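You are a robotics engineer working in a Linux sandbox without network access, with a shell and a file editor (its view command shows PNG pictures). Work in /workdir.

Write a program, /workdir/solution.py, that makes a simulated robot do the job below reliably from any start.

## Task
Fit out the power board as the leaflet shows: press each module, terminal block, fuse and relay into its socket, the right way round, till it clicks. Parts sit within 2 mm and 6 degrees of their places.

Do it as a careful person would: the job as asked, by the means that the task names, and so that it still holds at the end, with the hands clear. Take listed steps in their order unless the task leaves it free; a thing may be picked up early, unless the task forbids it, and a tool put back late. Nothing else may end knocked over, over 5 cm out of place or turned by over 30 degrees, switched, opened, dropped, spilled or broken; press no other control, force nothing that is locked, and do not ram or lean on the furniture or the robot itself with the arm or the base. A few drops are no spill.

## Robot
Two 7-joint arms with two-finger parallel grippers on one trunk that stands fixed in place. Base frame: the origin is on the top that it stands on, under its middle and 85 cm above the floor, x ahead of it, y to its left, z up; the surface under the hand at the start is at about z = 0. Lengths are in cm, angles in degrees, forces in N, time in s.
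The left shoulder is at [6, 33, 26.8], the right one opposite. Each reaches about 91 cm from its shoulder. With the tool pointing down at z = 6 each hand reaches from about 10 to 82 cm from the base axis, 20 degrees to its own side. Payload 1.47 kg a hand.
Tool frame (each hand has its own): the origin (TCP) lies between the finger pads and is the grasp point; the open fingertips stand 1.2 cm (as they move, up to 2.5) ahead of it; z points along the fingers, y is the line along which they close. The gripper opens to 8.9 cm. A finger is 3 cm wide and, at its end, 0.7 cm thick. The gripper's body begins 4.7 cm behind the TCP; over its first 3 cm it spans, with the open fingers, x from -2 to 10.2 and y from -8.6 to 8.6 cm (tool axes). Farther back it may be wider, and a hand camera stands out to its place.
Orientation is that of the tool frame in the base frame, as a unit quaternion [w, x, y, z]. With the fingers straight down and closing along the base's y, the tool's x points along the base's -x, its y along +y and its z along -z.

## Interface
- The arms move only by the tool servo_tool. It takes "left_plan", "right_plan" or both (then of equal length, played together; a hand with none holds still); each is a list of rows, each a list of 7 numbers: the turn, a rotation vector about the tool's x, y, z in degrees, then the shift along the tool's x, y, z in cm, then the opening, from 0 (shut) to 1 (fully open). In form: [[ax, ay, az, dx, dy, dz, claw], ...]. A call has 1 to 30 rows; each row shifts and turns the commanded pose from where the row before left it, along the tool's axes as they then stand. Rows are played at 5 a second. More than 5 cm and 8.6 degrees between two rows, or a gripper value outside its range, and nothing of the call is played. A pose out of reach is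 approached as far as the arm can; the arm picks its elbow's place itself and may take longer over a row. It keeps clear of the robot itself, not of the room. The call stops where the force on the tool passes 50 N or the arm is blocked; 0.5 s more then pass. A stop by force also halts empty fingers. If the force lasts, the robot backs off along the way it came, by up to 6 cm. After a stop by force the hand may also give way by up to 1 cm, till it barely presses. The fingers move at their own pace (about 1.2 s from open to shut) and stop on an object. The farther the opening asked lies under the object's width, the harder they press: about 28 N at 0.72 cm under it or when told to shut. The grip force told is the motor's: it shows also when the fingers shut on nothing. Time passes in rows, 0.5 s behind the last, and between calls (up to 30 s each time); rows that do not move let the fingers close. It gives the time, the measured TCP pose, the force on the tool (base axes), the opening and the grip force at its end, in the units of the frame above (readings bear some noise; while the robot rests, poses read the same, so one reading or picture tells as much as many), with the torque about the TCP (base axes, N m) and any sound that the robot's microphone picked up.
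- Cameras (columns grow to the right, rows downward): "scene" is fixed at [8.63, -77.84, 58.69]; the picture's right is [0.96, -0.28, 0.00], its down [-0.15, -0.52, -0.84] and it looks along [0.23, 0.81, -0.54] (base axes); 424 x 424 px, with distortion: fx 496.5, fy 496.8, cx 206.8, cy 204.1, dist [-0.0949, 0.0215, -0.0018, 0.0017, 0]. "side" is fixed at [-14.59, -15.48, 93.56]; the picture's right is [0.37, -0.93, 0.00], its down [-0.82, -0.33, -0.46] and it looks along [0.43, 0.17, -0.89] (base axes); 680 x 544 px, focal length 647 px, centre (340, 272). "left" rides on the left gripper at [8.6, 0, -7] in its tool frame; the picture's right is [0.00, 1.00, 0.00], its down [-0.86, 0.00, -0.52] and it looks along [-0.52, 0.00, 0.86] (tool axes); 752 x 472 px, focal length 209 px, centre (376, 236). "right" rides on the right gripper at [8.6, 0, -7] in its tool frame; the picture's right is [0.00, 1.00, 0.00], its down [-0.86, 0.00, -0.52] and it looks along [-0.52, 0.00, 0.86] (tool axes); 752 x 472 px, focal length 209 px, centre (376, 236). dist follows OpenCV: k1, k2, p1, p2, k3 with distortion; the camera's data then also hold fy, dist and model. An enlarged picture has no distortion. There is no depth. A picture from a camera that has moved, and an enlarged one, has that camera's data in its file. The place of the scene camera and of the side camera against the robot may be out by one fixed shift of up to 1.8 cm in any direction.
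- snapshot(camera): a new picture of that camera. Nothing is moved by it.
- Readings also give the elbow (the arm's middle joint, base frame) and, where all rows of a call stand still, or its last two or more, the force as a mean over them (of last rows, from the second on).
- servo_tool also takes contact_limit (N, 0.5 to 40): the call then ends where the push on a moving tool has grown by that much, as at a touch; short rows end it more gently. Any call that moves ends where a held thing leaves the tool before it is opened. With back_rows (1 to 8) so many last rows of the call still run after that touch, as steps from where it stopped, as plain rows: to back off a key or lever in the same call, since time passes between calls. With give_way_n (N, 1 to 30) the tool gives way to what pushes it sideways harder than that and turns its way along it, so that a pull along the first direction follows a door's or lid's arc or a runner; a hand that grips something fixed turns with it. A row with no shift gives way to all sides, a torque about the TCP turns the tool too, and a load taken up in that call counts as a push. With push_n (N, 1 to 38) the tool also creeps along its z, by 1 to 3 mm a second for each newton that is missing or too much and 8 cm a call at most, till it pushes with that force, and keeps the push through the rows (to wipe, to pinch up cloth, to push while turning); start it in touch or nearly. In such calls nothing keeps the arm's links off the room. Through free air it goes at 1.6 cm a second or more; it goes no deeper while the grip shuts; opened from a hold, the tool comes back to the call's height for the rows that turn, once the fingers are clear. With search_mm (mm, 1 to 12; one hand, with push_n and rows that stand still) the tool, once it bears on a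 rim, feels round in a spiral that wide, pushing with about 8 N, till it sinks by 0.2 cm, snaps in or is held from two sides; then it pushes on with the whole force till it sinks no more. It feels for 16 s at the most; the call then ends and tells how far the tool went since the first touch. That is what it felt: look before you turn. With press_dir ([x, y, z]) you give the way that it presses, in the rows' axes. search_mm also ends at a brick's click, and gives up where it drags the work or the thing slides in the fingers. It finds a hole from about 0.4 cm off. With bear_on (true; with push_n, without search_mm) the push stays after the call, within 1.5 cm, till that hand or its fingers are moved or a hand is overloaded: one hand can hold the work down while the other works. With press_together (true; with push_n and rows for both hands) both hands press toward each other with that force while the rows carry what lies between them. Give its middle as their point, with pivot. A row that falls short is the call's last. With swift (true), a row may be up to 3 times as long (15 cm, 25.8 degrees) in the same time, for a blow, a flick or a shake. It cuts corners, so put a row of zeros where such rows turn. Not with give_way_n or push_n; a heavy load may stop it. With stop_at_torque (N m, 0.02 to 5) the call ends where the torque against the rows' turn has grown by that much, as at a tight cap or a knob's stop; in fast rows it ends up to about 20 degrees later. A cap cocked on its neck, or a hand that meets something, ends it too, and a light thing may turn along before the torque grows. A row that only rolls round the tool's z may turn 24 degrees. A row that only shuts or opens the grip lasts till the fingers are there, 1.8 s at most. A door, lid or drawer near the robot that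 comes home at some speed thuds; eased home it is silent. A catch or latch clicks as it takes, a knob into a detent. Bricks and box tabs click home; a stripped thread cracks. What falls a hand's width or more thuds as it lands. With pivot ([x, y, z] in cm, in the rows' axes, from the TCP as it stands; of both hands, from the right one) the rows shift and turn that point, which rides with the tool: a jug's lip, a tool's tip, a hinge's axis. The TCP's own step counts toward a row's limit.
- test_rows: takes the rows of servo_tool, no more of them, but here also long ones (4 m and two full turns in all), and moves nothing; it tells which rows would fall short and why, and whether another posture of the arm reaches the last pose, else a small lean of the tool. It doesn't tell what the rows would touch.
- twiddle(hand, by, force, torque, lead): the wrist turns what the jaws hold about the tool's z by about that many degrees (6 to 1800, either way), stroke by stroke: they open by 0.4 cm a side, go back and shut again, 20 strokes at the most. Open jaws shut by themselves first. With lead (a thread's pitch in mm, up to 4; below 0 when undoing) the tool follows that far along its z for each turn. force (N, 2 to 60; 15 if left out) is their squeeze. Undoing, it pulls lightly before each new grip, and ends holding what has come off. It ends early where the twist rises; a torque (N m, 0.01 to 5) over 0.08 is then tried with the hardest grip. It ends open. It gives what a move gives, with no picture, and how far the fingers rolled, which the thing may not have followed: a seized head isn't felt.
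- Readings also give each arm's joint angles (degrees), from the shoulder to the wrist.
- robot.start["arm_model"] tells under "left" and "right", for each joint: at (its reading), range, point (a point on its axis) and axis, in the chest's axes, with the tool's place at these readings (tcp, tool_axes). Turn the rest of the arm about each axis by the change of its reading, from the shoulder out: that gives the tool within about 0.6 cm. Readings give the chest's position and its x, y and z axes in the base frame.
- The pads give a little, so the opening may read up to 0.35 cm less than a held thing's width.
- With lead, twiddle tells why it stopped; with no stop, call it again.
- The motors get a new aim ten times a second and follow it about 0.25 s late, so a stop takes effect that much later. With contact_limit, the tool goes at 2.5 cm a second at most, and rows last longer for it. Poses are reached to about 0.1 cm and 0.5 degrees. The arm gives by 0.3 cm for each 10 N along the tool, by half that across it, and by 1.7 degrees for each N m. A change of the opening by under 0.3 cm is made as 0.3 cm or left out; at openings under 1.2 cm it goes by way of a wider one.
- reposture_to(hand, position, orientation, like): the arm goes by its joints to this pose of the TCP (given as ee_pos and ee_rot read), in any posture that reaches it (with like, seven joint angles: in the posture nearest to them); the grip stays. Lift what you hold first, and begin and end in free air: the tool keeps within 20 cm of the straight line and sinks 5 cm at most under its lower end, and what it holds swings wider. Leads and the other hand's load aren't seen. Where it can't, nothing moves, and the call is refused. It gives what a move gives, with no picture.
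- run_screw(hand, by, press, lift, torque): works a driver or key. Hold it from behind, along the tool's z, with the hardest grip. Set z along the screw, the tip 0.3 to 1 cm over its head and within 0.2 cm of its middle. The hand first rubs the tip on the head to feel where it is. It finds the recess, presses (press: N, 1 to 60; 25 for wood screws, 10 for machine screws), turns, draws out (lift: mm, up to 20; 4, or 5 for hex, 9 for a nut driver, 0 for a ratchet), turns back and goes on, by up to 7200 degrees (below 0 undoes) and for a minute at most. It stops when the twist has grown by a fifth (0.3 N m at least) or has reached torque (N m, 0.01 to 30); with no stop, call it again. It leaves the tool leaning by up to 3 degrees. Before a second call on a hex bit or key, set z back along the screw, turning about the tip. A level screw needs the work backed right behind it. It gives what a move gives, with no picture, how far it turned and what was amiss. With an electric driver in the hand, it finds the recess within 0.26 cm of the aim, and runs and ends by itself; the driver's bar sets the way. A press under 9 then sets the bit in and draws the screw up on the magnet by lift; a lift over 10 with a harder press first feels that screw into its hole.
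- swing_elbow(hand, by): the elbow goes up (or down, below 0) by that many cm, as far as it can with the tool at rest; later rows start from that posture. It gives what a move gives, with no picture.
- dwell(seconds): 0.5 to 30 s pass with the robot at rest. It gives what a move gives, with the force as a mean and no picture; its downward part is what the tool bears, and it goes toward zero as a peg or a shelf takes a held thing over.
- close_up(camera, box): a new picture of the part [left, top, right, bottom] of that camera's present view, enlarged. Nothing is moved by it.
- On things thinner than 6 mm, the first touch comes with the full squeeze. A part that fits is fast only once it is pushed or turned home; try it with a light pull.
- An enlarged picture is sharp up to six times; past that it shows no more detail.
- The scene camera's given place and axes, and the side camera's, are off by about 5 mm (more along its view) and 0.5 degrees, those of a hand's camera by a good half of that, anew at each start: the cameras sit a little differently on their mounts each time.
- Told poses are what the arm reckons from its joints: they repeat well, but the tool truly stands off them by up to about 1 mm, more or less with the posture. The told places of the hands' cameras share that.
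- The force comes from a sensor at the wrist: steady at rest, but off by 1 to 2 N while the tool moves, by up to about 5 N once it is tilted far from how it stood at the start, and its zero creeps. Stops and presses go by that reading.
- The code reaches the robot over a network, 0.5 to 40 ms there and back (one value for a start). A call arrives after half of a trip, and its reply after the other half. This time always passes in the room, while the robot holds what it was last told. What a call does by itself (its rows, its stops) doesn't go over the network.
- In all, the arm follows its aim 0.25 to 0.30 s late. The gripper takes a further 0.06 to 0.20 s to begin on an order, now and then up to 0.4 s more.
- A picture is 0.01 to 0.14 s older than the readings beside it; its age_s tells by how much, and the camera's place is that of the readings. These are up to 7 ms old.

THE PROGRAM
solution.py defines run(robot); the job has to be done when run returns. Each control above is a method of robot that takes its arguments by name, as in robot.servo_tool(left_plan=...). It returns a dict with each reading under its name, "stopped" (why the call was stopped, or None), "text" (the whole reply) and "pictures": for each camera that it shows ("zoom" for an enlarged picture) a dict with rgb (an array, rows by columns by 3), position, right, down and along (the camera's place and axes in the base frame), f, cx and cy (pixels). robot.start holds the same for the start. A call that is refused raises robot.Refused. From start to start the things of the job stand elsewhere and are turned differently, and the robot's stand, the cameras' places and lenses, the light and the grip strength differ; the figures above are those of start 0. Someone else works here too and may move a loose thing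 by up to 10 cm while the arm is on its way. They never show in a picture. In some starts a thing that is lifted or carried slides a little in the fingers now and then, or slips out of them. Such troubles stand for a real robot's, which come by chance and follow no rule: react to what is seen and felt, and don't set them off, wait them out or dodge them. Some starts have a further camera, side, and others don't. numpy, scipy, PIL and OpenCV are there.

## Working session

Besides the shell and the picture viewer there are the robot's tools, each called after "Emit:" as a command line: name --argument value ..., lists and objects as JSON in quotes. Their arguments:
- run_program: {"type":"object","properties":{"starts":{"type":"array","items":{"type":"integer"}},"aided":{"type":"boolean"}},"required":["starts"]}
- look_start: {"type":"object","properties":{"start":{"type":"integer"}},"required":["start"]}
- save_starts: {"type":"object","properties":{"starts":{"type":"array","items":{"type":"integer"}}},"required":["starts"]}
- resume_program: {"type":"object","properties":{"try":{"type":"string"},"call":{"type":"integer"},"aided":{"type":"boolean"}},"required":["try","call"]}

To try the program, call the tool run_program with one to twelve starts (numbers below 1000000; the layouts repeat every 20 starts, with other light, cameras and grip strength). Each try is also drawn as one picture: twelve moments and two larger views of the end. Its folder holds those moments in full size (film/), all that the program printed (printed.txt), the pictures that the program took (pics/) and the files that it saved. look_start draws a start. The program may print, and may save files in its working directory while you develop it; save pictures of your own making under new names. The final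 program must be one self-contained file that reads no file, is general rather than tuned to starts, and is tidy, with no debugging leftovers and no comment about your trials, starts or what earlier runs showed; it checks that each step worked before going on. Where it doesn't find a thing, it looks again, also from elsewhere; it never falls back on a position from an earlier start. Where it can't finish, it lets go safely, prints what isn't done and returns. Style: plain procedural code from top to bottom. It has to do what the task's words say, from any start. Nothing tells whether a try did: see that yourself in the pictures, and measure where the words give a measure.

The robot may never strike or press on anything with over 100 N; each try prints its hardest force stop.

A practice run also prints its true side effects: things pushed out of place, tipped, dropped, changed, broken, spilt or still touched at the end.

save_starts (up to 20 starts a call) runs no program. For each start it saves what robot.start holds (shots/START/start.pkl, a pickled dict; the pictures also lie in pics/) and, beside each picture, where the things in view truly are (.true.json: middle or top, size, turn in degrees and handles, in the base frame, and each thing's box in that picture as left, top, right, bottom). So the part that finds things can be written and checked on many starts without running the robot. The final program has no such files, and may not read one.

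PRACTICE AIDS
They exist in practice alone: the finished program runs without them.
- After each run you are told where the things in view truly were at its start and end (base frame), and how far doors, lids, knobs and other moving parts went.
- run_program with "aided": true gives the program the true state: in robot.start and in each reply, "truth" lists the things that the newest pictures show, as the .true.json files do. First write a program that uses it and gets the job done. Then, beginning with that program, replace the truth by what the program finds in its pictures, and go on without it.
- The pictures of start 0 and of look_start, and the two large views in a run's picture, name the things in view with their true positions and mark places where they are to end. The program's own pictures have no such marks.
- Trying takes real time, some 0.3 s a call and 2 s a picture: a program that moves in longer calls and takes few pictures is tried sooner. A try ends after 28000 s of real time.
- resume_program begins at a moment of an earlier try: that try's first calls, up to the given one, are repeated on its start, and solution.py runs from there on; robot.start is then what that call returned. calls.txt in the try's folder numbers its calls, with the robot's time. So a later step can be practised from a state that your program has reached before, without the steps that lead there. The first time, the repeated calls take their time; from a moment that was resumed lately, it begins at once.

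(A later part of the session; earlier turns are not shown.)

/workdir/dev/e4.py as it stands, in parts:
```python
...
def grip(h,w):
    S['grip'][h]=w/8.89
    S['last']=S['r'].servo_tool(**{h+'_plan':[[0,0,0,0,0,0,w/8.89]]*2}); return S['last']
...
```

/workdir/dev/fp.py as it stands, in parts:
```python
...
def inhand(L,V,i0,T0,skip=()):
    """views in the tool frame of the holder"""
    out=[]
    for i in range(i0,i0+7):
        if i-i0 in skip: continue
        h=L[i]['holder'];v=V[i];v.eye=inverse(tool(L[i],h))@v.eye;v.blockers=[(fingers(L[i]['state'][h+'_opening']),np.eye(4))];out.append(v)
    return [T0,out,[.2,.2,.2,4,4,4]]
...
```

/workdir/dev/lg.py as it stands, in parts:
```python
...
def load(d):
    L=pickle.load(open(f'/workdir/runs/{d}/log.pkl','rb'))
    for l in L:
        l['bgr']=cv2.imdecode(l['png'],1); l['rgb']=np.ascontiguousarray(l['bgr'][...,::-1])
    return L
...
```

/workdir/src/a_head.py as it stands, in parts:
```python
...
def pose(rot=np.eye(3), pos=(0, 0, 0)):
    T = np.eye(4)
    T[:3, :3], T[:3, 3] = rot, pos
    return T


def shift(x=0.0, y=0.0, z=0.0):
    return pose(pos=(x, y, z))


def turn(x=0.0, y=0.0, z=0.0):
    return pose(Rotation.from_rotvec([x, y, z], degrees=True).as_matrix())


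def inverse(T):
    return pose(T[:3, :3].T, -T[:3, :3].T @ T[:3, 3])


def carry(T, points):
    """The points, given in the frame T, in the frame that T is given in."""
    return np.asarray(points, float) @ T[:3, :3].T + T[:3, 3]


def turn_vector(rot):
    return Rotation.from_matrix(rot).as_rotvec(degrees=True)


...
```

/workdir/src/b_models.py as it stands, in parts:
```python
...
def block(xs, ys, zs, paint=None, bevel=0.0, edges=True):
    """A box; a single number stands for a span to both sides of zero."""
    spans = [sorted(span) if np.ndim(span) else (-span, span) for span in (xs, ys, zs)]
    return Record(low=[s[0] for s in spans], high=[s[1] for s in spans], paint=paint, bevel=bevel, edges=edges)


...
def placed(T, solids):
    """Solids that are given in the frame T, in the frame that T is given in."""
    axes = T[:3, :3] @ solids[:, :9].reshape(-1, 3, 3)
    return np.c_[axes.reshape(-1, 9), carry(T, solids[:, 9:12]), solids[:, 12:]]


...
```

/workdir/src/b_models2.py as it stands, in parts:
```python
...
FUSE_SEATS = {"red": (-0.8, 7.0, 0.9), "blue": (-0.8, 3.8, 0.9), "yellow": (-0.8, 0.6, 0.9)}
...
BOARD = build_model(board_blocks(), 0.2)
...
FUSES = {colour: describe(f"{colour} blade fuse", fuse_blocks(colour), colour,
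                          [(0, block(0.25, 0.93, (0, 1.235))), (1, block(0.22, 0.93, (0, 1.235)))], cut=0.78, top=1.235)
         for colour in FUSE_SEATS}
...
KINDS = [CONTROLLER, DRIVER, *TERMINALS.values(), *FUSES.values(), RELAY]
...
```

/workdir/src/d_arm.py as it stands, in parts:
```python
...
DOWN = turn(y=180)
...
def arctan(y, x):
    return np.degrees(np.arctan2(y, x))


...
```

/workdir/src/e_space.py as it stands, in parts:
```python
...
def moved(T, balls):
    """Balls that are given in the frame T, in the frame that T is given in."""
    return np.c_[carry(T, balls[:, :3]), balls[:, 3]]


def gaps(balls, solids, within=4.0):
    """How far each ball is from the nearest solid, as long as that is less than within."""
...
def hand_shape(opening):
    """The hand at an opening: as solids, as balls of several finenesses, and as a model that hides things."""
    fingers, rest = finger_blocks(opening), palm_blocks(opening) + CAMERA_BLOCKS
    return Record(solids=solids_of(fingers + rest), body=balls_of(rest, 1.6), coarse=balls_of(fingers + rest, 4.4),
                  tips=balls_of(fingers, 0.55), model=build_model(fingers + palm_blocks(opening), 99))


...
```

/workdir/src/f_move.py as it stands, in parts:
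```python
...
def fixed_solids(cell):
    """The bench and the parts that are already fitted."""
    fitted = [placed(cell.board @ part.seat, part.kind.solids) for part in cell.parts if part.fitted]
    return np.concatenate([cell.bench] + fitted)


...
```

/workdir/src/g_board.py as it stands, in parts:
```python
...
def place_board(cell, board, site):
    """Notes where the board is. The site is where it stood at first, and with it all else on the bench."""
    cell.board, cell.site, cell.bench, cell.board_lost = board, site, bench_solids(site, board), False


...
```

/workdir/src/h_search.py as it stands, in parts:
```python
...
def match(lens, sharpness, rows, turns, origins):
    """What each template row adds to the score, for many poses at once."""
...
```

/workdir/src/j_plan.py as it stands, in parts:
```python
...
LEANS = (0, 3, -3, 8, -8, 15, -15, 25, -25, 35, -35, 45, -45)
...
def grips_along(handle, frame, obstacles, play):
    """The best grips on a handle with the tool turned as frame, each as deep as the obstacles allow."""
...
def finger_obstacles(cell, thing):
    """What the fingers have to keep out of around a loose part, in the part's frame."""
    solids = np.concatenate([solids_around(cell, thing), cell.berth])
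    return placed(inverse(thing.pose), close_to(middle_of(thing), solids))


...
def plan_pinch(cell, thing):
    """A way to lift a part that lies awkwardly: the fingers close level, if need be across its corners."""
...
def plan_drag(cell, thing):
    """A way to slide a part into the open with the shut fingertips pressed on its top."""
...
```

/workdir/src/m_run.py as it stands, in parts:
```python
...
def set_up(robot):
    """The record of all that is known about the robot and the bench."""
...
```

View /tmp/m.png

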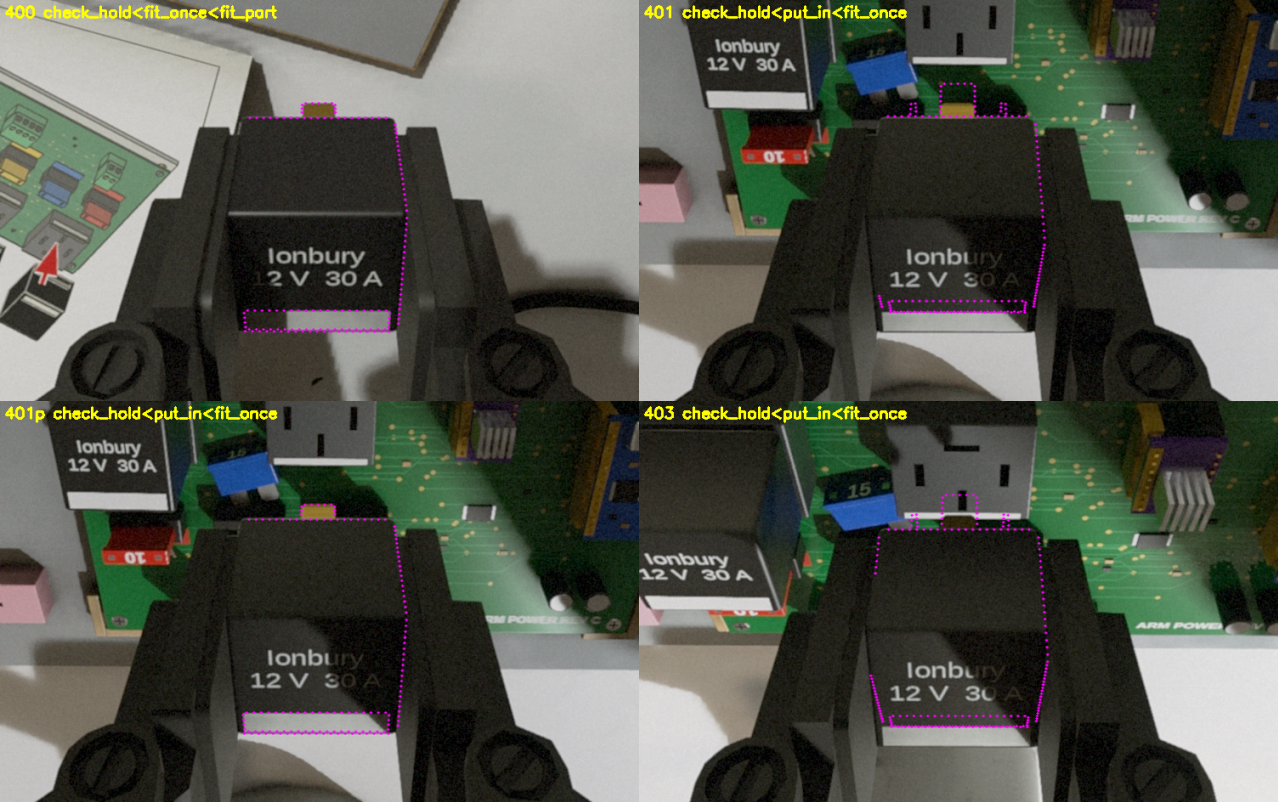

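```bash
cd /workdir && cat dev/t_slide.py; cat dev/hist.py; sed -n 1,130p src/h_search.py; ls -d runs/02[3-6]_* runs/03[34]_* | wc -l
```

```text
from lib import *
import pickle
V=load2('033_start111'); cell=set_up(Record(start=pickle.load(open('/workdir/shots/0/start.pkl','rb')))); K={k.name:k for k in KINDS}
T0=None
for n in (106,107,109):
    v=V[n]; v.shadowless=True; name,T,P=v.fits[-1]; kind=K[name]
    if T0 is None: T0=inverse(v.tool)@P
    B=v.tool@T0; los=unit(carry(B,kind.middle)-v.eye[:3,3]); lens=evidence_about(v,carry(B,kind.middle))
    print(n,'los',los@v.tool[:3,:3],'down',-v.tool[2,:3])
    for d in (-.4,-.2,0,.2,.4,.6):
        S=shift(*los*d)@B; F,s=fit_pose(kind.model,S,[v],(.03,.03,.03,1,1,1),(.06,.04,.03,.015))
        print('  ',d,np.round(exact_score(kind,lens,F),2),round(s,2),(F-B)[:3,3]@v.tool[:3,:3])
import pickle,sys
L=pickle.load(open(f'/workdir/runs/{sys.argv[1]}/log.pkl','rb'))
last={}
for k,l in enumerate(L):
    for t in l['truth'] or []:
        if any(w in t['name'] for w in sys.argv[2:]) and 'leaf' not in t['name']:
            v=(t['centre'],t.get('tilt'),t.get('yaw'))
            if last.get(t['name'])!=v: print(k,l['call'],t['name'],v); last[t['name']]=v
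# ---------------------------------------- working out a part's pose from pictures

MAP_SCALE, MAP_HALF, BINS = 24, 4.5, 12
MAP_SIZE = int(2 * MAP_HALF * MAP_SCALE)
SQUARE_TURNS = Rotation.create_group("O").as_matrix()
SIGHTS = np.array([[np.cos(2.39996 * k) * np.sqrt(1 - z * z), np.sin(2.39996 * k) * np.sqrt(1 - z * z), z]
                   for k, z in enumerate(np.linspace(-0.997, 0.997, 300))])


def paint_evidence(image):
    """For each pixel and paint, from -1 to 1, how much the colour speaks for that paint rather than the bench."""
    tint, level = chroma(image), image.mean(-1)
    strength = np.linalg.norm(tint, axis=-1)
    shade = np.log((level + 6) / (np.percentile(level, 70) + 6))
    plain = np.clip(1.6 - strength / 0.2, -1, 0)
    layers = []
    for name, colour in PAINTS.items():
        ideal = chroma(np.array(colour, float))
        if name in ("black", "hole"):
            layers.append(np.clip(-0.5 - 0.8 * shade, -0.5, 0.5) + plain)
        elif name == "white":
            layers.append(np.clip(0.6 + shade, -1, 0.4) + plain)
        elif np.linalg.norm(ideal) < 0.1:
            layers.append(plain)
        else:
            along = tint @ unit(ideal)
            astray = np.sqrt(np.maximum(strength ** 2 - along ** 2, 0))
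            needed = 2.5 if name == "yellow" else 1.6
            layers.append(np.clip((along - 1.3 * astray) / np.linalg.norm(ideal) * 5 - needed, -1, 1))
    return np.array(layers, np.float32)


def edge_evidence(image):
    """For each pixel and direction, from 0 to 1, how clearly an edge runs that way."""
    logged = np.log(image + 8)
    dx, dy = (cv2.Sobel(logged, cv2.CV_32F, k, 1 - k, scale=1 / 8) for k in (1, 0))
    angles = np.arange(BINS, dtype=np.float32) * np.pi / BINS
    slopes = np.array([abs(dy * np.cos(a) - dx * np.sin(a)).max(-1) for a in angles])
    steepest = slopes.max(0) + 1e-6
    return steepest ** 2 / (steepest ** 2 + max(0.03, 3 * np.median(steepest)) ** 2) * (slopes / steepest) ** 10


def evidence_about(view, target):
    """A view turned to face target, with its evidence for edges and paints in three degrees of sharpness."""
    origin = view.eye[:3, 3]
    distance, ahead = np.linalg.norm(target - origin), unit(target - origin)
    right = unit(np.cross(view.eye[:3, 1], ahead))
    lens = Record(eye=pose(np.array([right, np.cross(ahead, right), ahead]).T, origin), f=MAP_SCALE * distance,
                  centre=np.full(2, MAP_SIZE / 2), view=view)
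    steps = np.arange(2 * MAP_SIZE) / 2 - 0.25
    points = origin + distance * rays(lens, np.stack(np.meshgrid(steps, steps), -1))
    lens.image = cv2.resize(sample(view.image, project(view, points)[0]), (MAP_SIZE, MAP_SIZE),
                            interpolation=cv2.INTER_AREA)
    edges, paints = edge_evidence(lens.image), paint_evidence(lens.image)
    lens.maps = []
    for slack in (5, 2, 0.8):
        disc = cv2.getStructuringElement(cv2.MORPH_ELLIPSE, (2 * int(slack) + 1,) * 2)
        spread = np.array([cv2.GaussianBlur(cv2.dilate(layer, disc), (0, 0), 0.7 * slack) for layer in edges])
        blurred = np.array([cv2.GaussianBlur(layer, (0, 0), 0.6 * slack) for layer in paints])
        maps = np.concatenate([spread - 0.25 - 0.5 * spread.mean(0), blurred])
        maps[:, [0, -1]] = maps[:, :, [0, -1]] = -0.3
        lens.maps.append(maps.astype(np.float32))
    return lens


def allow_for_cover(lens, height):
    """Where something known would hide a part at this height, a lack of evidence does not count against it."""
    origin, steps = lens.eye[:3, 3], np.arange(2, MAP_SIZE, 4)
    sight = rays(lens, np.stack(np.meshgrid(steps, steps), -1)).reshape(-1, 3)
    covered = hidden(lens.view, origin + sight * (height - origin[2]) / sight[:, 2:])
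    covered = covered.reshape(len(steps), -1).repeat(4, 0).repeat(4, 1)
    lens.maps[:2] = [np.where(covered, np.maximum(maps, 0), maps) for maps in lens.maps[:2]]
    return lens


def template(kind, eye, count=None):
    """Points on a part as seen from eye: place, way along the edge (none inside a face), paint and weight."""
    point, along, _, inner, _ = silhouette(kind.model, eye)
    ahead = unit(kind.middle - eye)
    length = 0.12 * np.linalg.norm(np.cross(along, ahead), axis=1) * np.where(inner == PAINT_INDEX["gold"], 0.3, 1)
    right = unit(np.cross(ahead, [0.3, 0.5, 0.8]))
    steps = np.linspace(-kind.radius, kind.radius, 26 if count else 60)
    sight = kind.middle - eye + (steps[:, None, None] * right + steps[:, None] * np.cross(ahead, right)).reshape(-1, 3)
    box, reach = first_hit(kind.model, eye, sight)
    met = box >= 0
    area = np.full(met.sum(), (steps[1] - steps[0]) ** 2 * 1.4)
    rows = [np.c_[point, along, inner, length],
            np.c_[eye + sight[met] * reach[met, None], 0 * sight[met], kind.model.paint[box[met]], area]]
    if count:
        for k, some in enumerate(rows):
            total = some[:, 7].cumsum()
            rows[k] = some[np.searchsorted(total, (np.arange(count) + 0.5) / count * total[-1])]
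            rows[k][:, 7] = total[-1] / count
    return np.concatenate(rows).astype(np.float32)


def match(lens, sharpness, rows, turns, origins):
    """What each template row adds to the score, for many poses at once."""
    axes = (turns.transpose(0, 2, 1) @ lens.eye[:3, :3]).astype(np.float32)
    q = rows[..., :3] @ axes + ((origins - lens.eye[:3, 3]) @ lens.eye[:3, :3]).astype(np.float32)[:, None]
    way = rows[..., 3:6] @ axes
    column, row = (np.float32(lens.f) * q[..., k] / q[..., 2] + (MAP_SIZE / 2 + 0.5) for k in (0, 1))
    column, row = (np.clip(pixel, 0, MAP_SIZE - 1).astype(np.int32) for pixel in (column, row))
    direction = (np.arctan2(way[..., 1], way[..., 0]) * (BINS / np.pi) + (BINS + 0.5)).astype(np.int32) % BINS
    layer = np.where(rows[..., 3:6].any(-1), direction, BINS + rows[..., 6].astype(np.int32))
    return lens.maps[sharpness].ravel()[(layer * MAP_SIZE + row) * MAP_SIZE + column] * rows[..., 7]


def rough_scores(kind, lenses, sharpness, turns, middles):
    """How well the views bear out each of many poses, by templates made beforehand for all lines of sight."""
    if kind.templates is None:
        kind.templates = np.array([template(kind, kind.middle + 22 * sight, 40) for sight in SIGHTS])
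    scores = np.zeros(len(turns))
    for first in range(0, len(turns), 1000):
        some = slice(first, first + 1000)
        for lens in lenses:
            sight = np.einsum("nj,njk->nk", lens.eye[:3, 3] - middles[some], turns[some])
            rows = kind.templates[(sight @ SIGHTS.T).argmax(1)]
            scores[some] += match(lens, sharpness, rows, turns[some], middles[some] - turns[some] @ kind.middle).sum(1)
    return scores


def shown_rows(kind, lens, T):
    """The template of a part at T, without what is hidden in this view."""
    rows = template(kind, carry(inverse(T), lens.eye[:3, 3]))
    return rows[~hidden(lens.view, carry(T, rows[:, :3]))]


def exact_score(kind, lens, T):
    """How well a view bears out a pose: in all, by the edges alone, and the length of those edges."""
40
```

```bash
cd /workdir && cat > dev/t_inhand.py <<'EOF'
# collects every in-hand look of the logged aided runs: told slide against true slide
from lib import *
import pickle,glob,os
K={k.name:k for k in KINDS}; out=[]
for d in sorted(glob.glob('/workdir/runs/02[3-6]_*')+glob.glob('/workdir/runs/03[34]_*')):
    if not os.path.exists(d+'/log.pkl'): continue
    L=pickle.load(open(d+'/log.pkl','rb'))
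    for n,l in enumerate(L):
        if not l['caller'].startswith('check_hold') or not l['fits'] or not l['truth']: continue
        name,R,T=l['fits'][0]; kind=K[name]; A=l['tool'][:3,:3]
        ts=[t for t in l['truth'] if t['name']==name]
        if not ts: continue
        t=min(ts,key=lambda t:np.linalg.norm(t['centre']-carry(T,kind.middle)))
        out.append(dict(run=os.path.basename(d),n=n,name=name,R=R,T=T,truth=t,png=l['png'],**{k:l[k] for k in('tool','eye','f','centre','white','opening','caller','hand')}))
    del L
pickle.dump(out,open('/tmp/inhand.pkl','wb')); print(len(out)); print(out[0]['truth'])
for o in out:
    kind=K[o['name']]; A=o['tool'][:3,:3]; d=(carry(o['R'],kind.middle)-carry(o['T'],kind.middle))@A; r=turn_vector(o['R'][:3,:3]@o['T'][:3,:3].T)@A
    tilt=lambda T: np.degrees(np.arccos(np.clip(T[2,2],-1,1)))
    if np.linalg.norm(d)>0.12 or abs(r).max()>2.5:
        print(o['run'][:3],o['run'][9:],o['n'],o['name'][:10],o['caller'][11:19],'d',d.round(2),'r',r.round(0),'| true-prior',((o['truth']['centre']-carry(o['T'],kind.middle))@A).round(1),'tilt true %s prior %.0f seen %.0f'%(o['truth'].get('tilt'),tilt(o['T']),tilt(o['R'])))
EOF
cd dev && python3 t_inhand.py | sed -E 's/ +/ /g'
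```

```text
1479
{'name': 'controller module', 'centre': [26.2, -12.8, 9.1], 'size': [1.8, 4.2, 1.4], 'yaw': -96.0, 'tilt': 0, 'foot_top_z': [8.4, 9.8]}
023 76 44 driver mod fit_once d [ 0.06 -0.06 -0.15] r [-0. -3. -0.] | true-prior [-0. -0.1 0.1] tilt true 2 prior 0 seen 2
023 76 78 red blade hand_ove d [-0.13 0.04 0.02] r [0. 0. 0.] | true-prior [ 0.1 0. -0.1] tilt true 72 prior 72 seen 72
023 76 82 red blade hand_ove d [-0.15 -0.02 0.07] r [ 0. 0. -0.] | true-prior [-0.1 0. 0. ] tilt true 72 prior 72 seen 73
023 77 57 large term hand_ove d [-0.21 0.02 0.12] r [ 0. 0. -0.] | true-prior [-0. 0.1 -0. ] tilt true 180 prior 179 seen 179
023 77 58 large term hand_ove d [0.13 0. 0.08] r [-0. 0. 0.] | true-prior [ 0.3 -0. -0.1] tilt true 79 prior 79 seen 79
023 77 80 red blade fit_once d [ 0. -0.03 -0.12] r [-0. 0. -0.] | true-prior [-0. -0.1 -0. ] tilt true 1 prior 0 seen 0
024 80 137 yellow bla hand_ove d [ 0.01 -0.03 -0.14] r [ 0. 0. -0.] | true-prior [-0. 0. 0.] tilt true 87 prior 87 seen 88
024 92 57 small term hand_ove d [-0.24 0.01 0.13] r [0. 0. 0.] | true-prior [-0.2 -0. -0. ] tilt true 64 prior 64 seen 64
024 93 77 small term hand_ove d [-0.12 -0.01 0.05] r [ 0. -0. -0.] | true-prior [-0.1 -0. 0.1] tilt true 75 prior 75 seen 75
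024 93 78 small term put_in<f d [-0.06 -0.04 0.17] r [-0. -0. 0.] | true-prior [-0. -0. 0.2] tilt true 0 prior 0 seen 0
024 93 159 plug-in re fit_once d [-0.02 0. 0.23] r [ 0. 1. -0.] | true-prior [ 0.1 -0. 0.2] tilt true 0 prior 0 seen 1
025 91 156 plug-in re put_in<f d [-0.02 -0.01 0.29] r [ 0. 0. -0.] | true-prior [-0. 0.1 0.3] tilt true 0 prior 0 seen 0
025 98 69 large term put_in<f d [-0.09 0.01 0.09] r [-0. -1. 0.] | true-prior [-0.1 0.1 0.2] tilt true 0 prior 0 seen 0
025 99 152 plug-in re put_in<f d [-0.05 -0.01 0.38] r [-0. -1. 0.] | true-prior [-0. -0. 0.5] tilt true 1 prior 0 seen 1
026 101 76 small term put_in<f d [-0.01 -0.03 0.18] r [-0. 0. 0.] | true-prior [0. 0.1 0.3] tilt true 0 prior 0 seen 0
026 102 149 yellow bla hand_ove d [-0.02 -0. -0.14] r [ 0. 2. -0.] | true-prior [-0.1 0. 0.1] tilt true 87 prior 87 seen 89
026 103 155 plug-in re put_in<f d [-0.05 0.01 0.07] r [0. 3. 0.] | true-prior [-0. 0. 0.1] tilt true 1 prior 0 seen 3
026 104 121 plug-in re put_in<f d [-0.01 0. 0.3 ] r [ 0. -0. -0.] | true-prior [ 0.1 -0.1 0.2] tilt true 1 prior 0 seen 0
026 107 26 controller put_in<f d [ 0. -0. 0.16] r [-0. -0. 0.] | true-prior [ 0.1 -0. 0.2] tilt true 1 prior 0 seen 0
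026 107 50 driver mod put_in<f d [0.02 0.02 0.19] r [ 0. -0. 0.] | true-prior [ 0. -0. 0.2] tilt true 1 prior 0 seen 0
026 107 151 plug-in re hand_ove d [0.09 0.01 0.12] r [ 0. 0. -0.] | true-prior [ 0.1 -0.1 0.1] tilt true 47 prior 41 seen 42
026 107 155 plug-in re hand_ove d [-0.08 0.03 0.11] r [ 0. 5. -0.] | true-prior [ 0.1 -0. 0. ] tilt true 47 prior 41 seen 46
026 108 118 plug-in re put_in<f d [-0.02 -0. 0.3 ] r [-0. 0. 0.] | true-prior [0. 0. 0.4] tilt true 0 prior 0 seen 0
026 109 131 plug-in re put_in<f d [ 0.01 -0. 0.42] r [-0. -0. 0.] | true-prior [ 0.1 -0. 0.5] tilt true 0 prior 0 seen 0
026 110 35 driver mod fit_once d [-0.02 0. 0.17] r [-0. 0. 0.] | true-prior [-0. 0. 0.2] tilt true 0 prior 0 seen 0
026 110 71 red blade hand_ove d [0. 0.01 0.04] r [0. 5. 0.] | true-prior [-0.1 0. 0.1] tilt true 87 prior 94 seen 89
026 110 114 yellow bla hand_ove d [-0.23 0.02 0.16] r [0. 1. 0.] | true-prior [-0.1 -0. 0.1] tilt true 50 prior 50 seen 51
026 113 124 plug-in re put_in<f d [-0.09 -0.01 0.09] r [ 0. -0. 0.] | true-prior [ 0. -0.1 0.1] tilt true 0 prior 0 seen 0
033 111 82 red blade hand_ove d [ 0.08 -0.01 -0.19] r [ 0. 0. -0.] | true-prior [-0. 0. -0.] tilt true 32 prior 32 seen 32
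033 111 106 blue blade hand_ove d [-0.31 -0.01 0.26] r [-0. -0. 0.] | true-prior [-0. -0.1 -0.1] tilt true 64 prior 63 seen 63
033 111 111 blue blade put_in<f d [-0.01 -0.01 -0.62] r [-0. -0. -0.] | true-prior [ 0.3 0.1 -0.9] tilt true 1 prior 1 seen 1
033 111 154 blue blade hand_ove d [-0.25 -0.03 0.08] r [ 0. -0. -0.] | true-prior [-0.1 -0.1 0. ] tilt true 76 prior 76 seen 76
033 111 199 plug-in re put_in<f d [-0.03 -0. 0.32] r [-0. 0. -0.] | true-prior [ 0. -0. 0.4] tilt true 0 prior 0 seen 0
033 112 46 driver mod fit_once d [-0. -0.06 -0.14] r [-0. 0. -0.] | true-prior [-0.1 -0.1 0. ] tilt true 1 prior 0 seen 0
033 115 55 large term put_in<f d [ 0. -0. 0.19] r [ 0. 0. -0.] | true-prior [-0. 0.2 0.2] tilt true 0 prior 0 seen 0
033 116 57 small term fit_once d [-0.02 -0.02 -0.14] r [-0. 0. 0.] | true-prior [-0. 0.1 0. ] tilt true 0 prior 0 seen 0
033 116 77 red blade hand_ove d [-0.04 0.01 0.01] r [-0. 4. -0.] | true-prior [-0.1 0. -0.1] tilt true 66 prior 66 seen 62
033 118 132 plug-in re put_in<f d [ 0.02 -0. 0.23] r [-0. 1. -0.] | true-prior [0. 0. 0.2] tilt true 0 prior 0 seen 0
033 118 141 plug-in re put_in<f d [-0.1 0.01 0.1 ] r [ 0. -0. -0.] | true-prior [0. 0. 0.] tilt true 0 prior 0 seen 0
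033 122 43 driver mod put_in<f d [ 0.01 -0. 0.14] r [-0. -0. 0.] | true-prior [-0. 0. 0.3] tilt true 0 prior 0 seen 0
033 122 124 plug-in re put_in<f d [-0.03 -0. 0.29] r [-0. -2. 0.] | true-prior [0. 0.1 0.3] tilt true 3 prior 0 seen 3
034 123 63 driver mod hand_ove d [-0.06 -0.02 0.24] r [ 0. -0. 0.] | true-prior [-0.1 -0.1 0.1] tilt true 78 prior 77 seen 78
034 123 198 red blade hand_ove d [-0.13 -0.04 0.02] r [-0. 0. -0.] | true-prior [-0.1 0.1 -0. ] tilt true 111 prior 111 seen 111
034 123 401 plug-in re put_in<f d [0.02 0.02 0.29] r [-0. 17. -0.] | true-prior [-0.1 -0. 0. ] tilt true 0 prior 0 seen 17
034 128 124 controller put_in<f d [-0.16 -0.01 -0.38] r [-0. -1. 0.] | true-prior [-0. 0.1 -0.5] tilt true 2 prior 1 seen 0
034 128 199 controller put_in<f d [-0.15 -0.01 -0.15] r [-0. -2. 0.] | true-prior [-0.1 0.2 -0.2] tilt true 2 prior 2 seen 1
```

```bash
cd /workdir && grep -c "press_from_above" runs/02[3-6]_*/dev.txt runs/033_*/dev.txt | grep -v ":0"; for r in 034_start123 034_start128; do grep -E "track<standing|STANDING|PRESSED|LETGO" runs/$r/dev.txt | sed -E 's/.*standing_in_socket v \[([0-9]+)\] sup ([-0-9.]+).*/v\1:\2/; s/array//g; s/ +/ /g' | tr '\n' ' ' | sed 's/LETGO/\n/g'; done; python3 dev/hist.py 034_start123 driver | awk '$2>224 && $2<400' | tail -8;  python3 dev/hist.py 034_start128 'red blade' 'yellow blade' | awk '$2>1492' | grep -E ", [23]\.[0-9]\]"
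```

```text
 
 controller module -0.15 v31:0.18 v31:0.18  STANDING (([-0.01, 0. , 0.24]), ([-0.38, 0.04, -0.75]))  PRESSED FROM ABOVE False v34:0.41 v34:0.43  STANDING (([-0.02, -0.02, 0.28]), ([ 0.44, -5.45, 2.47]))  
 driver module -0.15 v73:0.15 v73:0.17  STANDING (([-0.01, 0.03, -0.39]), ([ 0.38, -1.06, 0. ]))  PRESSED FROM ABOVE False v76:0.25 v76:0.26  STANDING (([ 0.03, -0.02, 0.32]), ([ 0.46, -2.05, 0.42]))  
 large terminal block -0.15 v108:0.40 v108:0.37  STANDING (([-0.01, -0.01, 0.19]), ([-0.81, -0.88, -0.36]))  PRESSED FROM ABOVE True  
 small terminal block -0.15 v134:0.31 v134:0.33  STANDING (([ 0.01, -0. , 0.26]), ([ 0.51, 0.22, -0.21]))  PRESSED FROM ABOVE True  
 red blade fuse -0.15 v170:-0.12 v170:-0.13  STANDING None v172:-0.10 v172:-0.12  STANDING None  
 blue blade fuse -0.15 v221:-0.11 v221:-0.18  STANDING None v223:-0.12 v223:-0.18  STANDING None  
 yellow blade fuse -0.15 v355:-0.15 v355:-0.15  STANDING None v357:-0.15 v357:-0.14  STANDING None  
 plug-in relay -0.15 v394:0.43 v394:0.47  STANDING (([0.03, 0.01, 0.85]), ([-0.73, -1.01, -0.71]))  PRESSED FROM ABOVE True  
 plug-in relay -0.15 v406:-0.10 v406:0.16  STANDING (([-0.01, -0. , 1.11]), ([-0.2 , 0.56, -0.07]))  PRESSED FROM ABOVE False v409:-0.10 v409:-0.02  STANDING None  
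 controller module 0.15 v31:0.16 v31:0.15  STANDING (([-0. , 0.01, 0.18]), ([ 0.78, -1.18, -0.81]))  PRESSED FROM ABOVE False v34:0.42 v34:0.42  STANDING (([-0.01, -0.03, 0.22]), ([ 0.74, -4.87, 1.45]))  
 controller module 0.15 v126:0.40 v126:0.39  STANDING (([-0. , 0. , 0.37]), ([-0.77, -0.7 , -0.68]))  PRESSED FROM ABOVE False v129:0.04 v129:0.26  STANDING (([-0.04, -0.02, 0.82]), ([-3.42, -0.13, -0.6 ])) v201:0.40 v201:0.41  STANDING (([0.04, 0.02, 0.45]), ([-1.2 , 0.22, -0.12]))  PRESSED FROM ABOVE False v204:0.03 v204:0.28  STANDING (([-0.02, 0.02, 0.83]), ([-3.4 , -0.66, -1.39]))  
 driver module 0.15 v261:-0.05 v261:0.00  STANDING None v263:-0.03 v263:-0.01  STANDING None  
 large terminal block 0.15 v340:0.26 v340:0.28  STANDING (([-0.03, -0. , 0.41]), ([-1.63, -3.17, -0.71]))  PRESSED FROM ABOVE True  
 small terminal block 0.15 v352:0.35 v352:0.35  STANDING (([-0.03, -0.01, 0.25]), ([ 0.1 , -1.41, -0.07]))  PRESSED FROM ABOVE True  
 red blade fuse 0.15 v369:-0.22 v369:-0.22  STANDING None v371:-0.22 v371:-0.23  STANDING None  
 blue blade fuse 0.15 v423:0.08 v423:0.35  STANDING (([-0.01, 0.01, 0.76]), ([-0.74, 0.99, 0.65]))  PRESSED FROM ABOVE True  
 yellow blade fuse 0.15 v448:-0.21 v448:-0.21  STANDING None v450:-0.22 v450:-0.22  STANDING None  
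 plug-in relay 0.15 v557:0.38 v557:0.41  STANDING (([-0.01, -0.01, 0.85]), ([-1.1 , 5.19, -0.41]))  PRESSED FROM ABOVE True  
 plug-in relay 0.15 v569:0.01 v569:0.39  STANDING (([0. , 0.01, 0.99]), ([1.43, 0.07, 0.59]))  PRESSED FROM ABOVE True 68 286 driver module ([26.1, -6.0, 9.8], 2, -90.0)
70 290 driver module ([26.1, -6.0, 5.2], 4, -90.0)
72 298 driver module ([25.6, -6.0, 3.8], 37, -90.0)
75 316 driver module ([25.9, -6.0, 3.7], 21, -89.0)
93 375 driver module ([23.1, -6.3, 11.2], 20, -90.0)
94 378 driver module ([26.1, -6.0, 9.8], 0, -90.0)
96 382 driver module ([26.0, -5.9, 5.0], 0, -90.0)
98 399 driver module ([26.0, -6.0, 3.3], 0, -90.0)
368 1559 red blade fuse ([23.9, 4.3, 2.4], 87, -74.0)
404 1697 red blade fuse ([27.1, 3.8, 3.3], 1, -90.0)
447 1905 yellow blade fuse ([28.7, -2.3, 2.6], 86, 79.0)
467 1972 red blade fuse ([27.1, 3.9, 3.3], 1, -90.0)
467 1972 yellow blade fuse ([28.7, -2.2, 2.3], 87, 80.0)
559 2256 yellow blade fuse ([28.6, -2.2, 2.3], 87, 80.0)
571 2321 red blade fuse ([27.1, 3.9, 3.3], 0, -90.0)
580 2366 yellow blade fuse ([28.6, -2.2, 2.3], 87, 81.0)
```

```bash
cd /workdir && cat > dev/t_alley.py <<'EOF'
from lib import *
import pickle,time,sys
cell=set_up(Record(start=pickle.load(open('/workdir/shots/0/start.pkl','rb')))); B=shift(27.8,-3,2.08); place_board(cell,B,B)
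rng=np.random.default_rng(int(sys.argv[1])); cols=['red','blue','yellow']
def lying(K,x,y,yaw):
    T=shift(x,y)@turn(z=yaw)@turn(y=92.9)@shift(*-K.middle); T=shift(z=-carry(T,K.corners)[:,2].min())@T
    return B@T
n=0
while n<int(sys.argv[2]):
    i=rng.integers(3); K=FUSES[cols[i]]
    for k,p in enumerate(cell.parts): p.fitted=k<4+i
    x,y,yaw=rng.uniform(0.4,1.2),FUSE_SEATS[cols[i]][1]+rng.normal(0,0.8),rng.normal(0,25)+180*(rng.random()<0.25)
    if sys.argv[3:]==['any']: x,y,yaw=rng.uniform(-5,5),rng.uniform(-8.5,8.5),rng.uniform(0,360)
    T=lying(K,x,y,yaw); c=carry(T,K.corners); pts=np.c_[(c[:,None]+c).reshape(-1,3)/2+[0,0,.03],np.zeros(len(c)**2)]
    if gaps(pts,fixed_solids(cell)).min()<0: continue
    n+=1; thing=Record(kind=K,pose=T,score=9); cell.loose=[thing]; t=time.time()
    p=plan_pinch(cell,thing); d=None if p else plan_drag(cell,thing)
    print(cols[i],'%.2f %.2f %.0f'%(x,y,yaw),'pinch',p and ('f%.2f w%.2f/%.2f'%(p.grip.firmness,p.grip.width,p.grip.opening),(T@p.grip.pose)[:3,2].round(2),'low %.2f'%(moved(T@p.grip.pose,hand_shape(round(p.grip.width,1)).tips)[:,2].min()-2.08)),'drag',d and d.way,'%.0fs'%(time.time()-t),flush=True)
EOF
cd dev; export OMP_NUM_THREADS=1 OPENBLAS_NUM_THREADS=1; (python3 t_alley.py 1 16 > /tmp/a1.txt &) ; python3 t_alley.py 2 24 any > /tmp/a2.txt; sleep 5; cat /tmp/a1.txt; echo; cat /tmp/a2.txt
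```

```text
blue 1.16 4.06 -33 pinch None drag None 7s
red 0.64 7.48 1 pinch ('f0.20 w1.90/3.10', array([-0.57, -0.01, -0.82]), 'low 0.00') drag None 4s
red 1.02 8.63 196 pinch ('f0.38 w2.16/3.36', array([-0.,  0., -1.]), 'low 0.00') drag None 4s
yellow 0.77 0.73 3 pinch None drag None 10s
blue 0.87 3.74 -24 pinch None drag None 7s
blue 1.06 3.71 169 pinch None drag None 7s
yellow 0.72 0.52 -6 pinch None drag None 13s
blue 0.74 4.49 -3 pinch None drag None 6s
red 0.63 6.33 -13 pinch None drag None 4s
blue 0.79 4.97 -1 pinch None drag None 5s
yellow 0.82 0.10 6 pinch None drag None 12s
yellow 0.70 0.69 179 pinch None drag None 11s
blue 1.20 3.84 22 pinch None drag None 7s
red 0.90 5.76 184 pinch None drag None 3s
blue 0.85 3.93 14 pinch None drag None 7s
red 1.09 8.62 -27 pinch ('f0.26 w2.48/3.68', array([-0.,  0., -1.]), 'low 0.00') drag None 3s

red 0.74 1.99 182 pinch None drag None 10s
blue 1.71 -5.01 93 pinch None drag None 12s
blue -1.45 -5.26 171 pinch ('f0.51 w1.90/2.40', array([-0., -0., -1.]), 'low 0.00') drag None 13s
yellow -2.54 1.68 157 pinch None drag None 10s
red -3.21 -3.28 296 pinch ('f0.22 w2.53/3.73', array([ 0.,  0., -1.]), 'low -0.00') drag None 13s
blue -2.78 6.69 109 pinch ('f0.49 w2.16/2.66', array([-0., -0., -1.]), 'low 0.00') drag None 4s
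red -3.57 -3.33 132 pinch ('f0.49 w2.23/3.43', array([ 0., -0., -1.]), 'low -0.00') drag None 11s
yellow -0.46 -3.71 249 pinch ('f0.55 w2.16/3.36', array([-0.,  0., -1.]), 'low 0.00') drag None 15s
yellow 3.96 -5.03 80 pinch None drag None 11s
blue -2.55 7.08 144 pinch ('f0.29 w2.36/2.86', array([ 0.,  0., -1.]), 'low 0.00') drag None 4s
blue -4.53 2.45 9 pinch ('f0.60 w1.90/3.10', array([-0.,  0., -1.]), 'low 0.00') drag None 7s
red -2.20 5.25 134 pinch ('f0.37 w2.51/3.71', array([ 0., -0., -1.]), 'low -0.00') drag None 4s
red -4.17 1.27 124 pinch ('f0.61 w1.90/3.10', array([ 0., -0., -1.]), 'low 0.00') drag None 5s
red -0.29 -2.80 318 pinch ('f0.54 w1.90/2.40', array([ 0.,  0., -1.]), 'low 0.00') drag None 14s
blue -2.88 1.24 155 pinch None drag None 8s
yellow 4.39 -5.54 300 pinch ('f0.24 w2.53/3.03', array([-0.,  0., -1.]), 'low -0.00') drag None 11s
red -2.51 1.61 67 pinch None drag None 8s
yellow -1.25 -4.09 227 pinch ('f0.55 w1.90/2.40', array([ 0.,  0., -1.]), 'low 0.00') drag None 14s
yellow -3.54 1.11 355 pinch None drag [-0.518  1.932  0.   ] 11s
yellow -3.05 2.32 139 pinch None drag None 9s
yellow -2.22 -2.49 109 pinch None drag [ 1.414 -1.414  0.   ] 14s
yellow 1.36 -1.44 164 pinch None drag [-1.732 -1.     0.   ] 16s
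blue -4.12 3.08 345 pinch ('f0.59 w1.90/3.10', array([ 0.,  0., -1.]), 'low 0.00') drag None 7s
blue -2.62 7.68 265 pinch None drag None 4s
```

```bash
cd /workdir && cat > dev/t_alley2.py <<'EOF'
# exact geometry: how much of a fuse in the alley can the pads get hold of?
from lib import *
import pickle,time,sys
cell=set_up(Record(start=pickle.load(open('/workdir/shots/0/start.pkl','rb')))); B=shift(27.8,-3,2.08); place_board(cell,B,B)
def lying(K,x,y,yaw):
    T=shift(x,y)@turn(z=yaw)@turn(y=92.9)@shift(*-K.middle); T=shift(z=-carry(T,K.corners)[:,2].min())@T
    return B@T
cases=[('blue',1.16,4.06,-33),('yellow',.77,.73,3),('blue',.87,3.74,-24),('blue',1.06,3.71,169),('yellow',.72,.52,-6),('blue',.74,4.49,-3),('red',.63,6.33,-13),('blue',.79,4.97,-1),('yellow',.82,.1,6),('yellow',.7,.69,179),('blue',1.2,3.84,22),('red',.9,5.76,184),('blue',.85,3.93,14),
 ('red',.74,1.99,182),('blue',1.71,-5.01,93),('yellow',-2.54,1.68,157),('yellow',3.96,-5.03,80),('blue',-2.88,1.24,155),('red',-2.51,1.61,67),('yellow',-3.05,2.32,139),('blue',-2.62,7.68,265)]
def snug(cell, thing, shrink):
    kind, around, grips = thing.kind, finger_obstacles(cell, thing), []
    around=around-np.eye(16)[15]*shrink
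    flattest = thing.pose[:2, abs(thing.pose[2, :3]).argmin()]
    for yaw in arctan(flattest[1], flattest[0]) + np.arange(0, 180, 10):
        level = shift(*carry(thing.pose, kind.body)) @ turn(z=yaw)
        x, y, z = carry(inverse(level) @ thing.pose, kind.corners).T
        handle = block(0.45, (y.min(), y.max()), (z.min(), min(z.max(), 0.3)))
        askew = np.degrees(np.arccos(min(abs(level[:3, 1] @ thing.pose[:3, :3]).max(), 1)))
        for lean, play in itertools.product(LEANS, (0.25,)):
            for grip in grips_along(handle, DOWN @ turn(y=lean), placed(inverse(level) @ thing.pose, around), play):
                grips.append((grip.firmness-0.006*askew,grip.firmness,round(askew),lean,round(grip.width,2),round(moved(level@grip.pose,hand_shape(round(grip.width,1)).tips)[:,2].min()-2.08,2)))
    return np.round(max(grips),2) if grips else None
for col,x,y,yaw in cases[int(sys.argv[1])::2]:
    i=list(FUSES).index(col); K=FUSES[col]
    for k,p in enumerate(cell.parts): p.fitted=k<4+i
    thing=Record(kind=K,pose=lying(K,x,y,yaw),score=9); cell.loose=[thing]
    print(col,x,y,yaw,*[snug(cell,thing,s) for s in (0,0.07,0.14)],flush=True)
EOF
cd dev; export OMP_NUM_THREADS=1 OPENBLAS_NUM_THREADS=1; (python3 t_alley2.py 1 > /tmp/a1.txt &) ; python3 t_alley2.py 0 > /tmp/a2.txt; sleep 8; cat /tmp/a1.txt /tmp/a2.txt | sed -E 's/ +/ /g'
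```

```text
yellow 0.77 0.73 3 None [ 0.19 0.19 0. 45. 1.9 -0.04] [ 0.32 0.32 0. -35. 1.9 -0.11]
blue 1.06 3.71 169 None [ 0.18 0.24 10. -45. 2.05 -0.07] [ 0.48 0.54 10. 8. 2.05 -0.12]
blue 0.74 4.49 -3 None None None
blue 0.79 4.97 -1 None None None
yellow 0.7 0.69 179 None [ 0.23 0.23 0. -45. 1.9 -0.07] [ 0.34 0.34 0. -35. 1.9 -0.13]
red 0.9 5.76 184 [ 0.15 0.15 0. 35. 1.9 0. ] [ 0.25 0.25 0. 35. 1.9 -0.07] [ 0.36 0.36 0. 35. 1.9 -0.14]
red 0.74 1.99 182 [ 0.11 0.11 0. 45. 1.9 0.02] [ 0.24 0.24 0. -45. 1.9 -0.07] [ 0.35 0.35 0. 35. 1.9 -0.14]
yellow -2.54 1.68 157 None None [ 0.35 0.47 20. 0. 2.23 -0.14]
blue -2.88 1.24 155 None [ -0.1 0.08 30. -25. 2.4 0.06] [ 0.27 0.34 10. 3. 2.16 -0.14]
yellow -3.05 2.32 139 None [ 0.18 0.19 3. 45. 1.9 -0.06] [ 0.67 0.67 0. 0. 1.9 -0.14]
blue 1.16 4.06 -33 None None None
blue 0.87 3.74 -24 None [ -0.03 0.09 20. -25. 2.23 0.08] [ 0.2 0.32 20. -35. 2.23 -0.14]
yellow 0.72 0.52 -6 None [ 0.2 0.2 0. -35. 1.9 -0.04] [ 0.34 0.34 0. -35. 1.9 -0.14]
red 0.63 6.33 -13 None [ 0.19 0.25 10. -35. 2.05 -0.07] [ 0.3 0.36 10. -35. 2.05 -0.14]
yellow 0.82 0.1 6 [ 0.15 0.15 0. -35. 1.9 0. ] [ 0.25 0.25 0. -35. 1.9 -0.07] [ 0.41 0.41 0. -25. 1.9 -0.14]
blue 1.2 3.84 22 None None None
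blue 0.85 3.93 14 None None [ 0.07 0.13 10. 45. 2.05 -0.01]
blue 1.71 -5.01 93 None [-0.1 0.08 30. 35. 2.4 0.04] [ 0.26 0.5 40. 0. 2.51 -0.14]
yellow 3.96 -5.03 80 None [ 0.07 0.09 3. -3. 1.9 -0.12] [ 0.21 0.23 3. -3. 1.9 -0.19]
red -2.51 1.61 67 None [-0.01 0.17 30. 35. 2.48 -0.01] [ 0.18 0.36 30. 35. 2.48 -0.14]
blue -2.62 7.68 265 [-0.03 0.15 30. -8. 2.4 0.01] [ 0.1 0.28 30. -8. 2.4 -0.07] [ 0.23 0.47 40. 8. 2.53 -0.1 ]
```

```bash
cd /workdir && cat > dev/drops2.py <<'EOF'
import pickle,glob,os,re,numpy as np
n=0
for d in sorted(glob.glob('/workdir/runs/02[0-6]_*')+glob.glob('/workdir/runs/033_*')):
    if not os.path.exists(d+'/log.pkl'): continue
    txt=open(d+'/dev.txt').read().split('\n')
    if not any('RESULT' in t for t in txt): continue
    n+=1; L=None; part=None
    for i,t in enumerate(txt):
        if t.startswith('===== ') and 'RESULT' not in t: part=t[6:].split(' t ')[0]
        if t.startswith('SETBACK') and re.search('left the (tool|fingers)|no longer squarely|has shifted',t):
            k=next(j for j in range(i,0,-1) if txt[j].startswith('#')); call=int(re.match(r'# ?(\d+)',txt[k]).group(1))
            L=L or pickle.load(open(d+'/log.pkl','rb')); B=L[-1]['board'][:3,3]
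            pos=re.search(r' [lr] (?:\{.*?\} )?\[([^\]]*)\]',txt[k]); pos=np.array(pos.group(1).split(),float)-B if pos else None
            seen=[tt['centre'] for l in L if l['call']>call+3 for tt in (l['truth'] or []) if tt['name']==part][:1]
            land=np.round(np.array(seen[0])-B,1) if seen else None
            print(os.path.basename(d)[:3],os.path.basename(d)[9:],part[:10],txt[k].split()[2][:28],'hand',pos.round(0) if pos is not None else None,'landed',land,'ON BOARD' if land is not None and abs(land[0])<5.9 and abs(land[1])<9.2 else '')
print(n,'runs')
EOF
python3 dev/drops2.py | sed -E 's/ +/ /g'
```

```text
020 62 blue blade swing<travel<visit hand None landed [-10.9 -29.7 -1.2] 
020 67 controller pick_up<fit_once<fit hand None landed [ 5. -15. -0.5] 
020 67 controller swing<travel<visit hand None landed [ 1.8 -15. -0.6] 
020 67 controller swing<travel<visit hand None landed [ -2.4 -10.8 -0.6] 
020 67 controller pick_up<fit_once<fit hand None landed [ -3. -17.4 -0.6] 
020 67 small term swing<travel<visit hand None landed [-14.7 -4.7 -1.3] 
020 67 red blade swing<travel<visit hand None landed [ -3. -19.9 -1. ] 
023 71 yellow bla pick_up<fit_once<fit hand None landed [-4.8 26.5 -1.9] 
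023 76 plug-in re swing<travel<visit hand None landed [ 3.7 19.1 0.6] 
023 77 large term swing<travel<visit hand None landed [ 7.4 -15.3 -0.2] 
024 80 large term put_in<fit_once<fit hand [-4. -1. 7.] landed [-14.5 2.5 -1.3] 
024 80 plug-in re swing<travel<visit hand None landed [ 3.1 18.5 0.6] 
024 93 small term put_in<fit_once<fit hand [-4. 5. 6.] landed [-6.9 12.1 -0.4] 
025 91 controller swing<travel<visit hand None landed [ 0.7 -2.2 0.7] ON BOARD
025 98 large term swing<travel<visit hand None landed [-2.7 0.3 0.7] ON BOARD
025 99 large term swing<travel<visit hand None landed [ -5.9 -12.7 -0.2] 
025 99 small term swing<travel<visit hand None landed [ -7.5 -15.3 -0.4] 
026 101 small term pick_up<fit_once<fit hand None landed [ -7.5 -22.9 -0.6] 
026 101 red blade swing<travel<visit hand None landed [ 1.8 9.1 -0.6] ON BOARD
026 102 blue blade pick_up<fit_once<fit hand None landed [-10.3 13.6 -2. ] 
026 102 blue blade pick_up<fit_once<fit hand None landed [-10.3 14.4 -2. ] 
026 102 blue blade pick_up<fit_once<fit hand None landed [-10.3 15.3 -2. ] 
026 102 yellow bla swing<travel<visit hand None landed [10.4 40.4 -2. ] 
026 103 blue blade swing<travel<visit hand None landed [ 2.5 -27.9 -1.9] 
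026 109 large term swing<travel<visit hand None landed [ 0.5 -22.3 -0.2] 
026 110 driver mod swing<travel<visit hand None landed [ 7.8 -16.7 -0.2] 
033 111 blue blade pick_up<bring_out<fit_once hand None landed [-7. 12.6 -1. ] 
033 116 red blade try_socket<put_in<fit_once hand None landed [-0.1 7.1 0.7] ON BOARD
033 117 controller swing<travel<visit hand None landed [ 2.8 -13.2 -0.6] 
033 118 red blade swing<travel<visit hand None landed [ -1.3 -19.2 -1. ] 
033 122 controller pick_up<fit_once<fit_part hand None landed [ 3.4 -14.9 -0.5] 
47 runs
```

```bash
cd /workdir && cat dev/ed.py && cat src/a_head.py | sed -n 1,54p && grep -n "room_about\|\.way\b" src/*.py dev/devrun.py
```

```text
def sub(f,a,b,n=1):
    s=open('/workdir/src/'+f).read(); assert s.count(a)>=1,(f,a)
    if n: assert s.count(a)==n,(f,a,s.count(a))
    open('/workdir/src/'+f,'w').write(s.replace(a,b))
def cut(f,start,end,new):
    s=open('/workdir/src/'+f).read(); i=s.index(start); j=s.index(end,i) if end else len(s)
    open('/workdir/src/'+f,'w').write(s[:i]+new+s[j:])
def st(start,new,count=1):
    """replace count whole statements, the first of which begins with the text start, in whichever file has it"""
    import ast,glob,textwrap
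    hits=[]
    for f in glob.glob('/workdir/src/*.py'):
        s=open(f).read(); L=s.split('\n')
        for n in ast.walk(ast.parse(s)):
            for body in (getattr(n,'body',None),getattr(n,'orelse',None)):
                if isinstance(body,list):
                    for k,m in enumerate(body):
                        if isinstance(m,ast.stmt) and L[m.lineno-1].strip().startswith(start): hits.append((f,L,m,body[k+max(count,1)-1]))
    assert len(hits)==1,(start,len(hits))
    f,L,m,last=hits[0]
    end=last.end_lineno if count else m.body[0].lineno-1     # count 0: only the head of a compound statement
    L[m.lineno-1:end]=textwrap.indent(new.strip('\n'),' '*m.col_offset).split('\n'); open(f,'w').write('\n'.join(L))
"""Fits out the power board in the leaflet's order: modules, terminal blocks, fuses, relays.

Lengths are in cm and angles in degrees. A pose is a 4 x 4 matrix.
"""
import functools
import itertools
from types import SimpleNamespace as Record

import cv2
import numpy as np
from scipy.ndimage import minimum_filter1d
from scipy.optimize import least_squares
from scipy.spatial import ConvexHull
from scipy.spatial.transform import Rotation


# ---------------------------------------- poses

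def pose(rot=np.eye(3), pos=(0, 0, 0)):
    T = np.eye(4)
    T[:3, :3], T[:3, 3] = rot, pos
    return T


def shift(x=0.0, y=0.0, z=0.0):
    return pose(pos=(x, y, z))


def turn(x=0.0, y=0.0, z=0.0):
    return pose(Rotation.from_rotvec([x, y, z], degrees=True).as_matrix())


def inverse(T):
    return pose(T[:3, :3].T, -T[:3, :3].T @ T[:3, 3])


def carry(T, points):
    """The points, given in the frame T, in the frame that T is given in."""
    return np.asarray(points, float) @ T[:3, :3].T + T[:3, 3]


def turn_vector(rot):
    return Rotation.from_matrix(rot).as_rotvec(degrees=True)


def unit(v):
    return v / (np.linalg.norm(v, axis=-1, keepdims=True) + 1e-12)


def apart(A, B):
    """Distance and angle between two poses."""
    return np.linalg.norm(A[:3, 3] - B[:3, 3]), np.linalg.norm(turn_vector(A[:3, :3].T @ B[:3, :3]))


src/j_plan.py:232:def room_about(cell, place, solids):
src/j_plan.py:248:        room = room_about(cell, place, solids)
src/j_plan.py:297:        return 2 * np.sqrt(room_about(cell, place, solids)) + 0.5 * headroom - 0.15 * np.linalg.norm(way)
src/j_plan.py:336:                option.way = way
src/k_handle.py:141:        unloaded, steps = reading(cell, arm, "wrist_force"), round(np.linalg.norm(plan.way) / 0.3)
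src/k_handle.py:145:            glide(cell, arm, shift(*plan.way / steps) @ aim(cell, arm), 0.15)
dev/devrun.py:11:        else: note('PLAN',label,r.arm.name,r.start[:3,3],r.way,'%.1fs'%dt)
```

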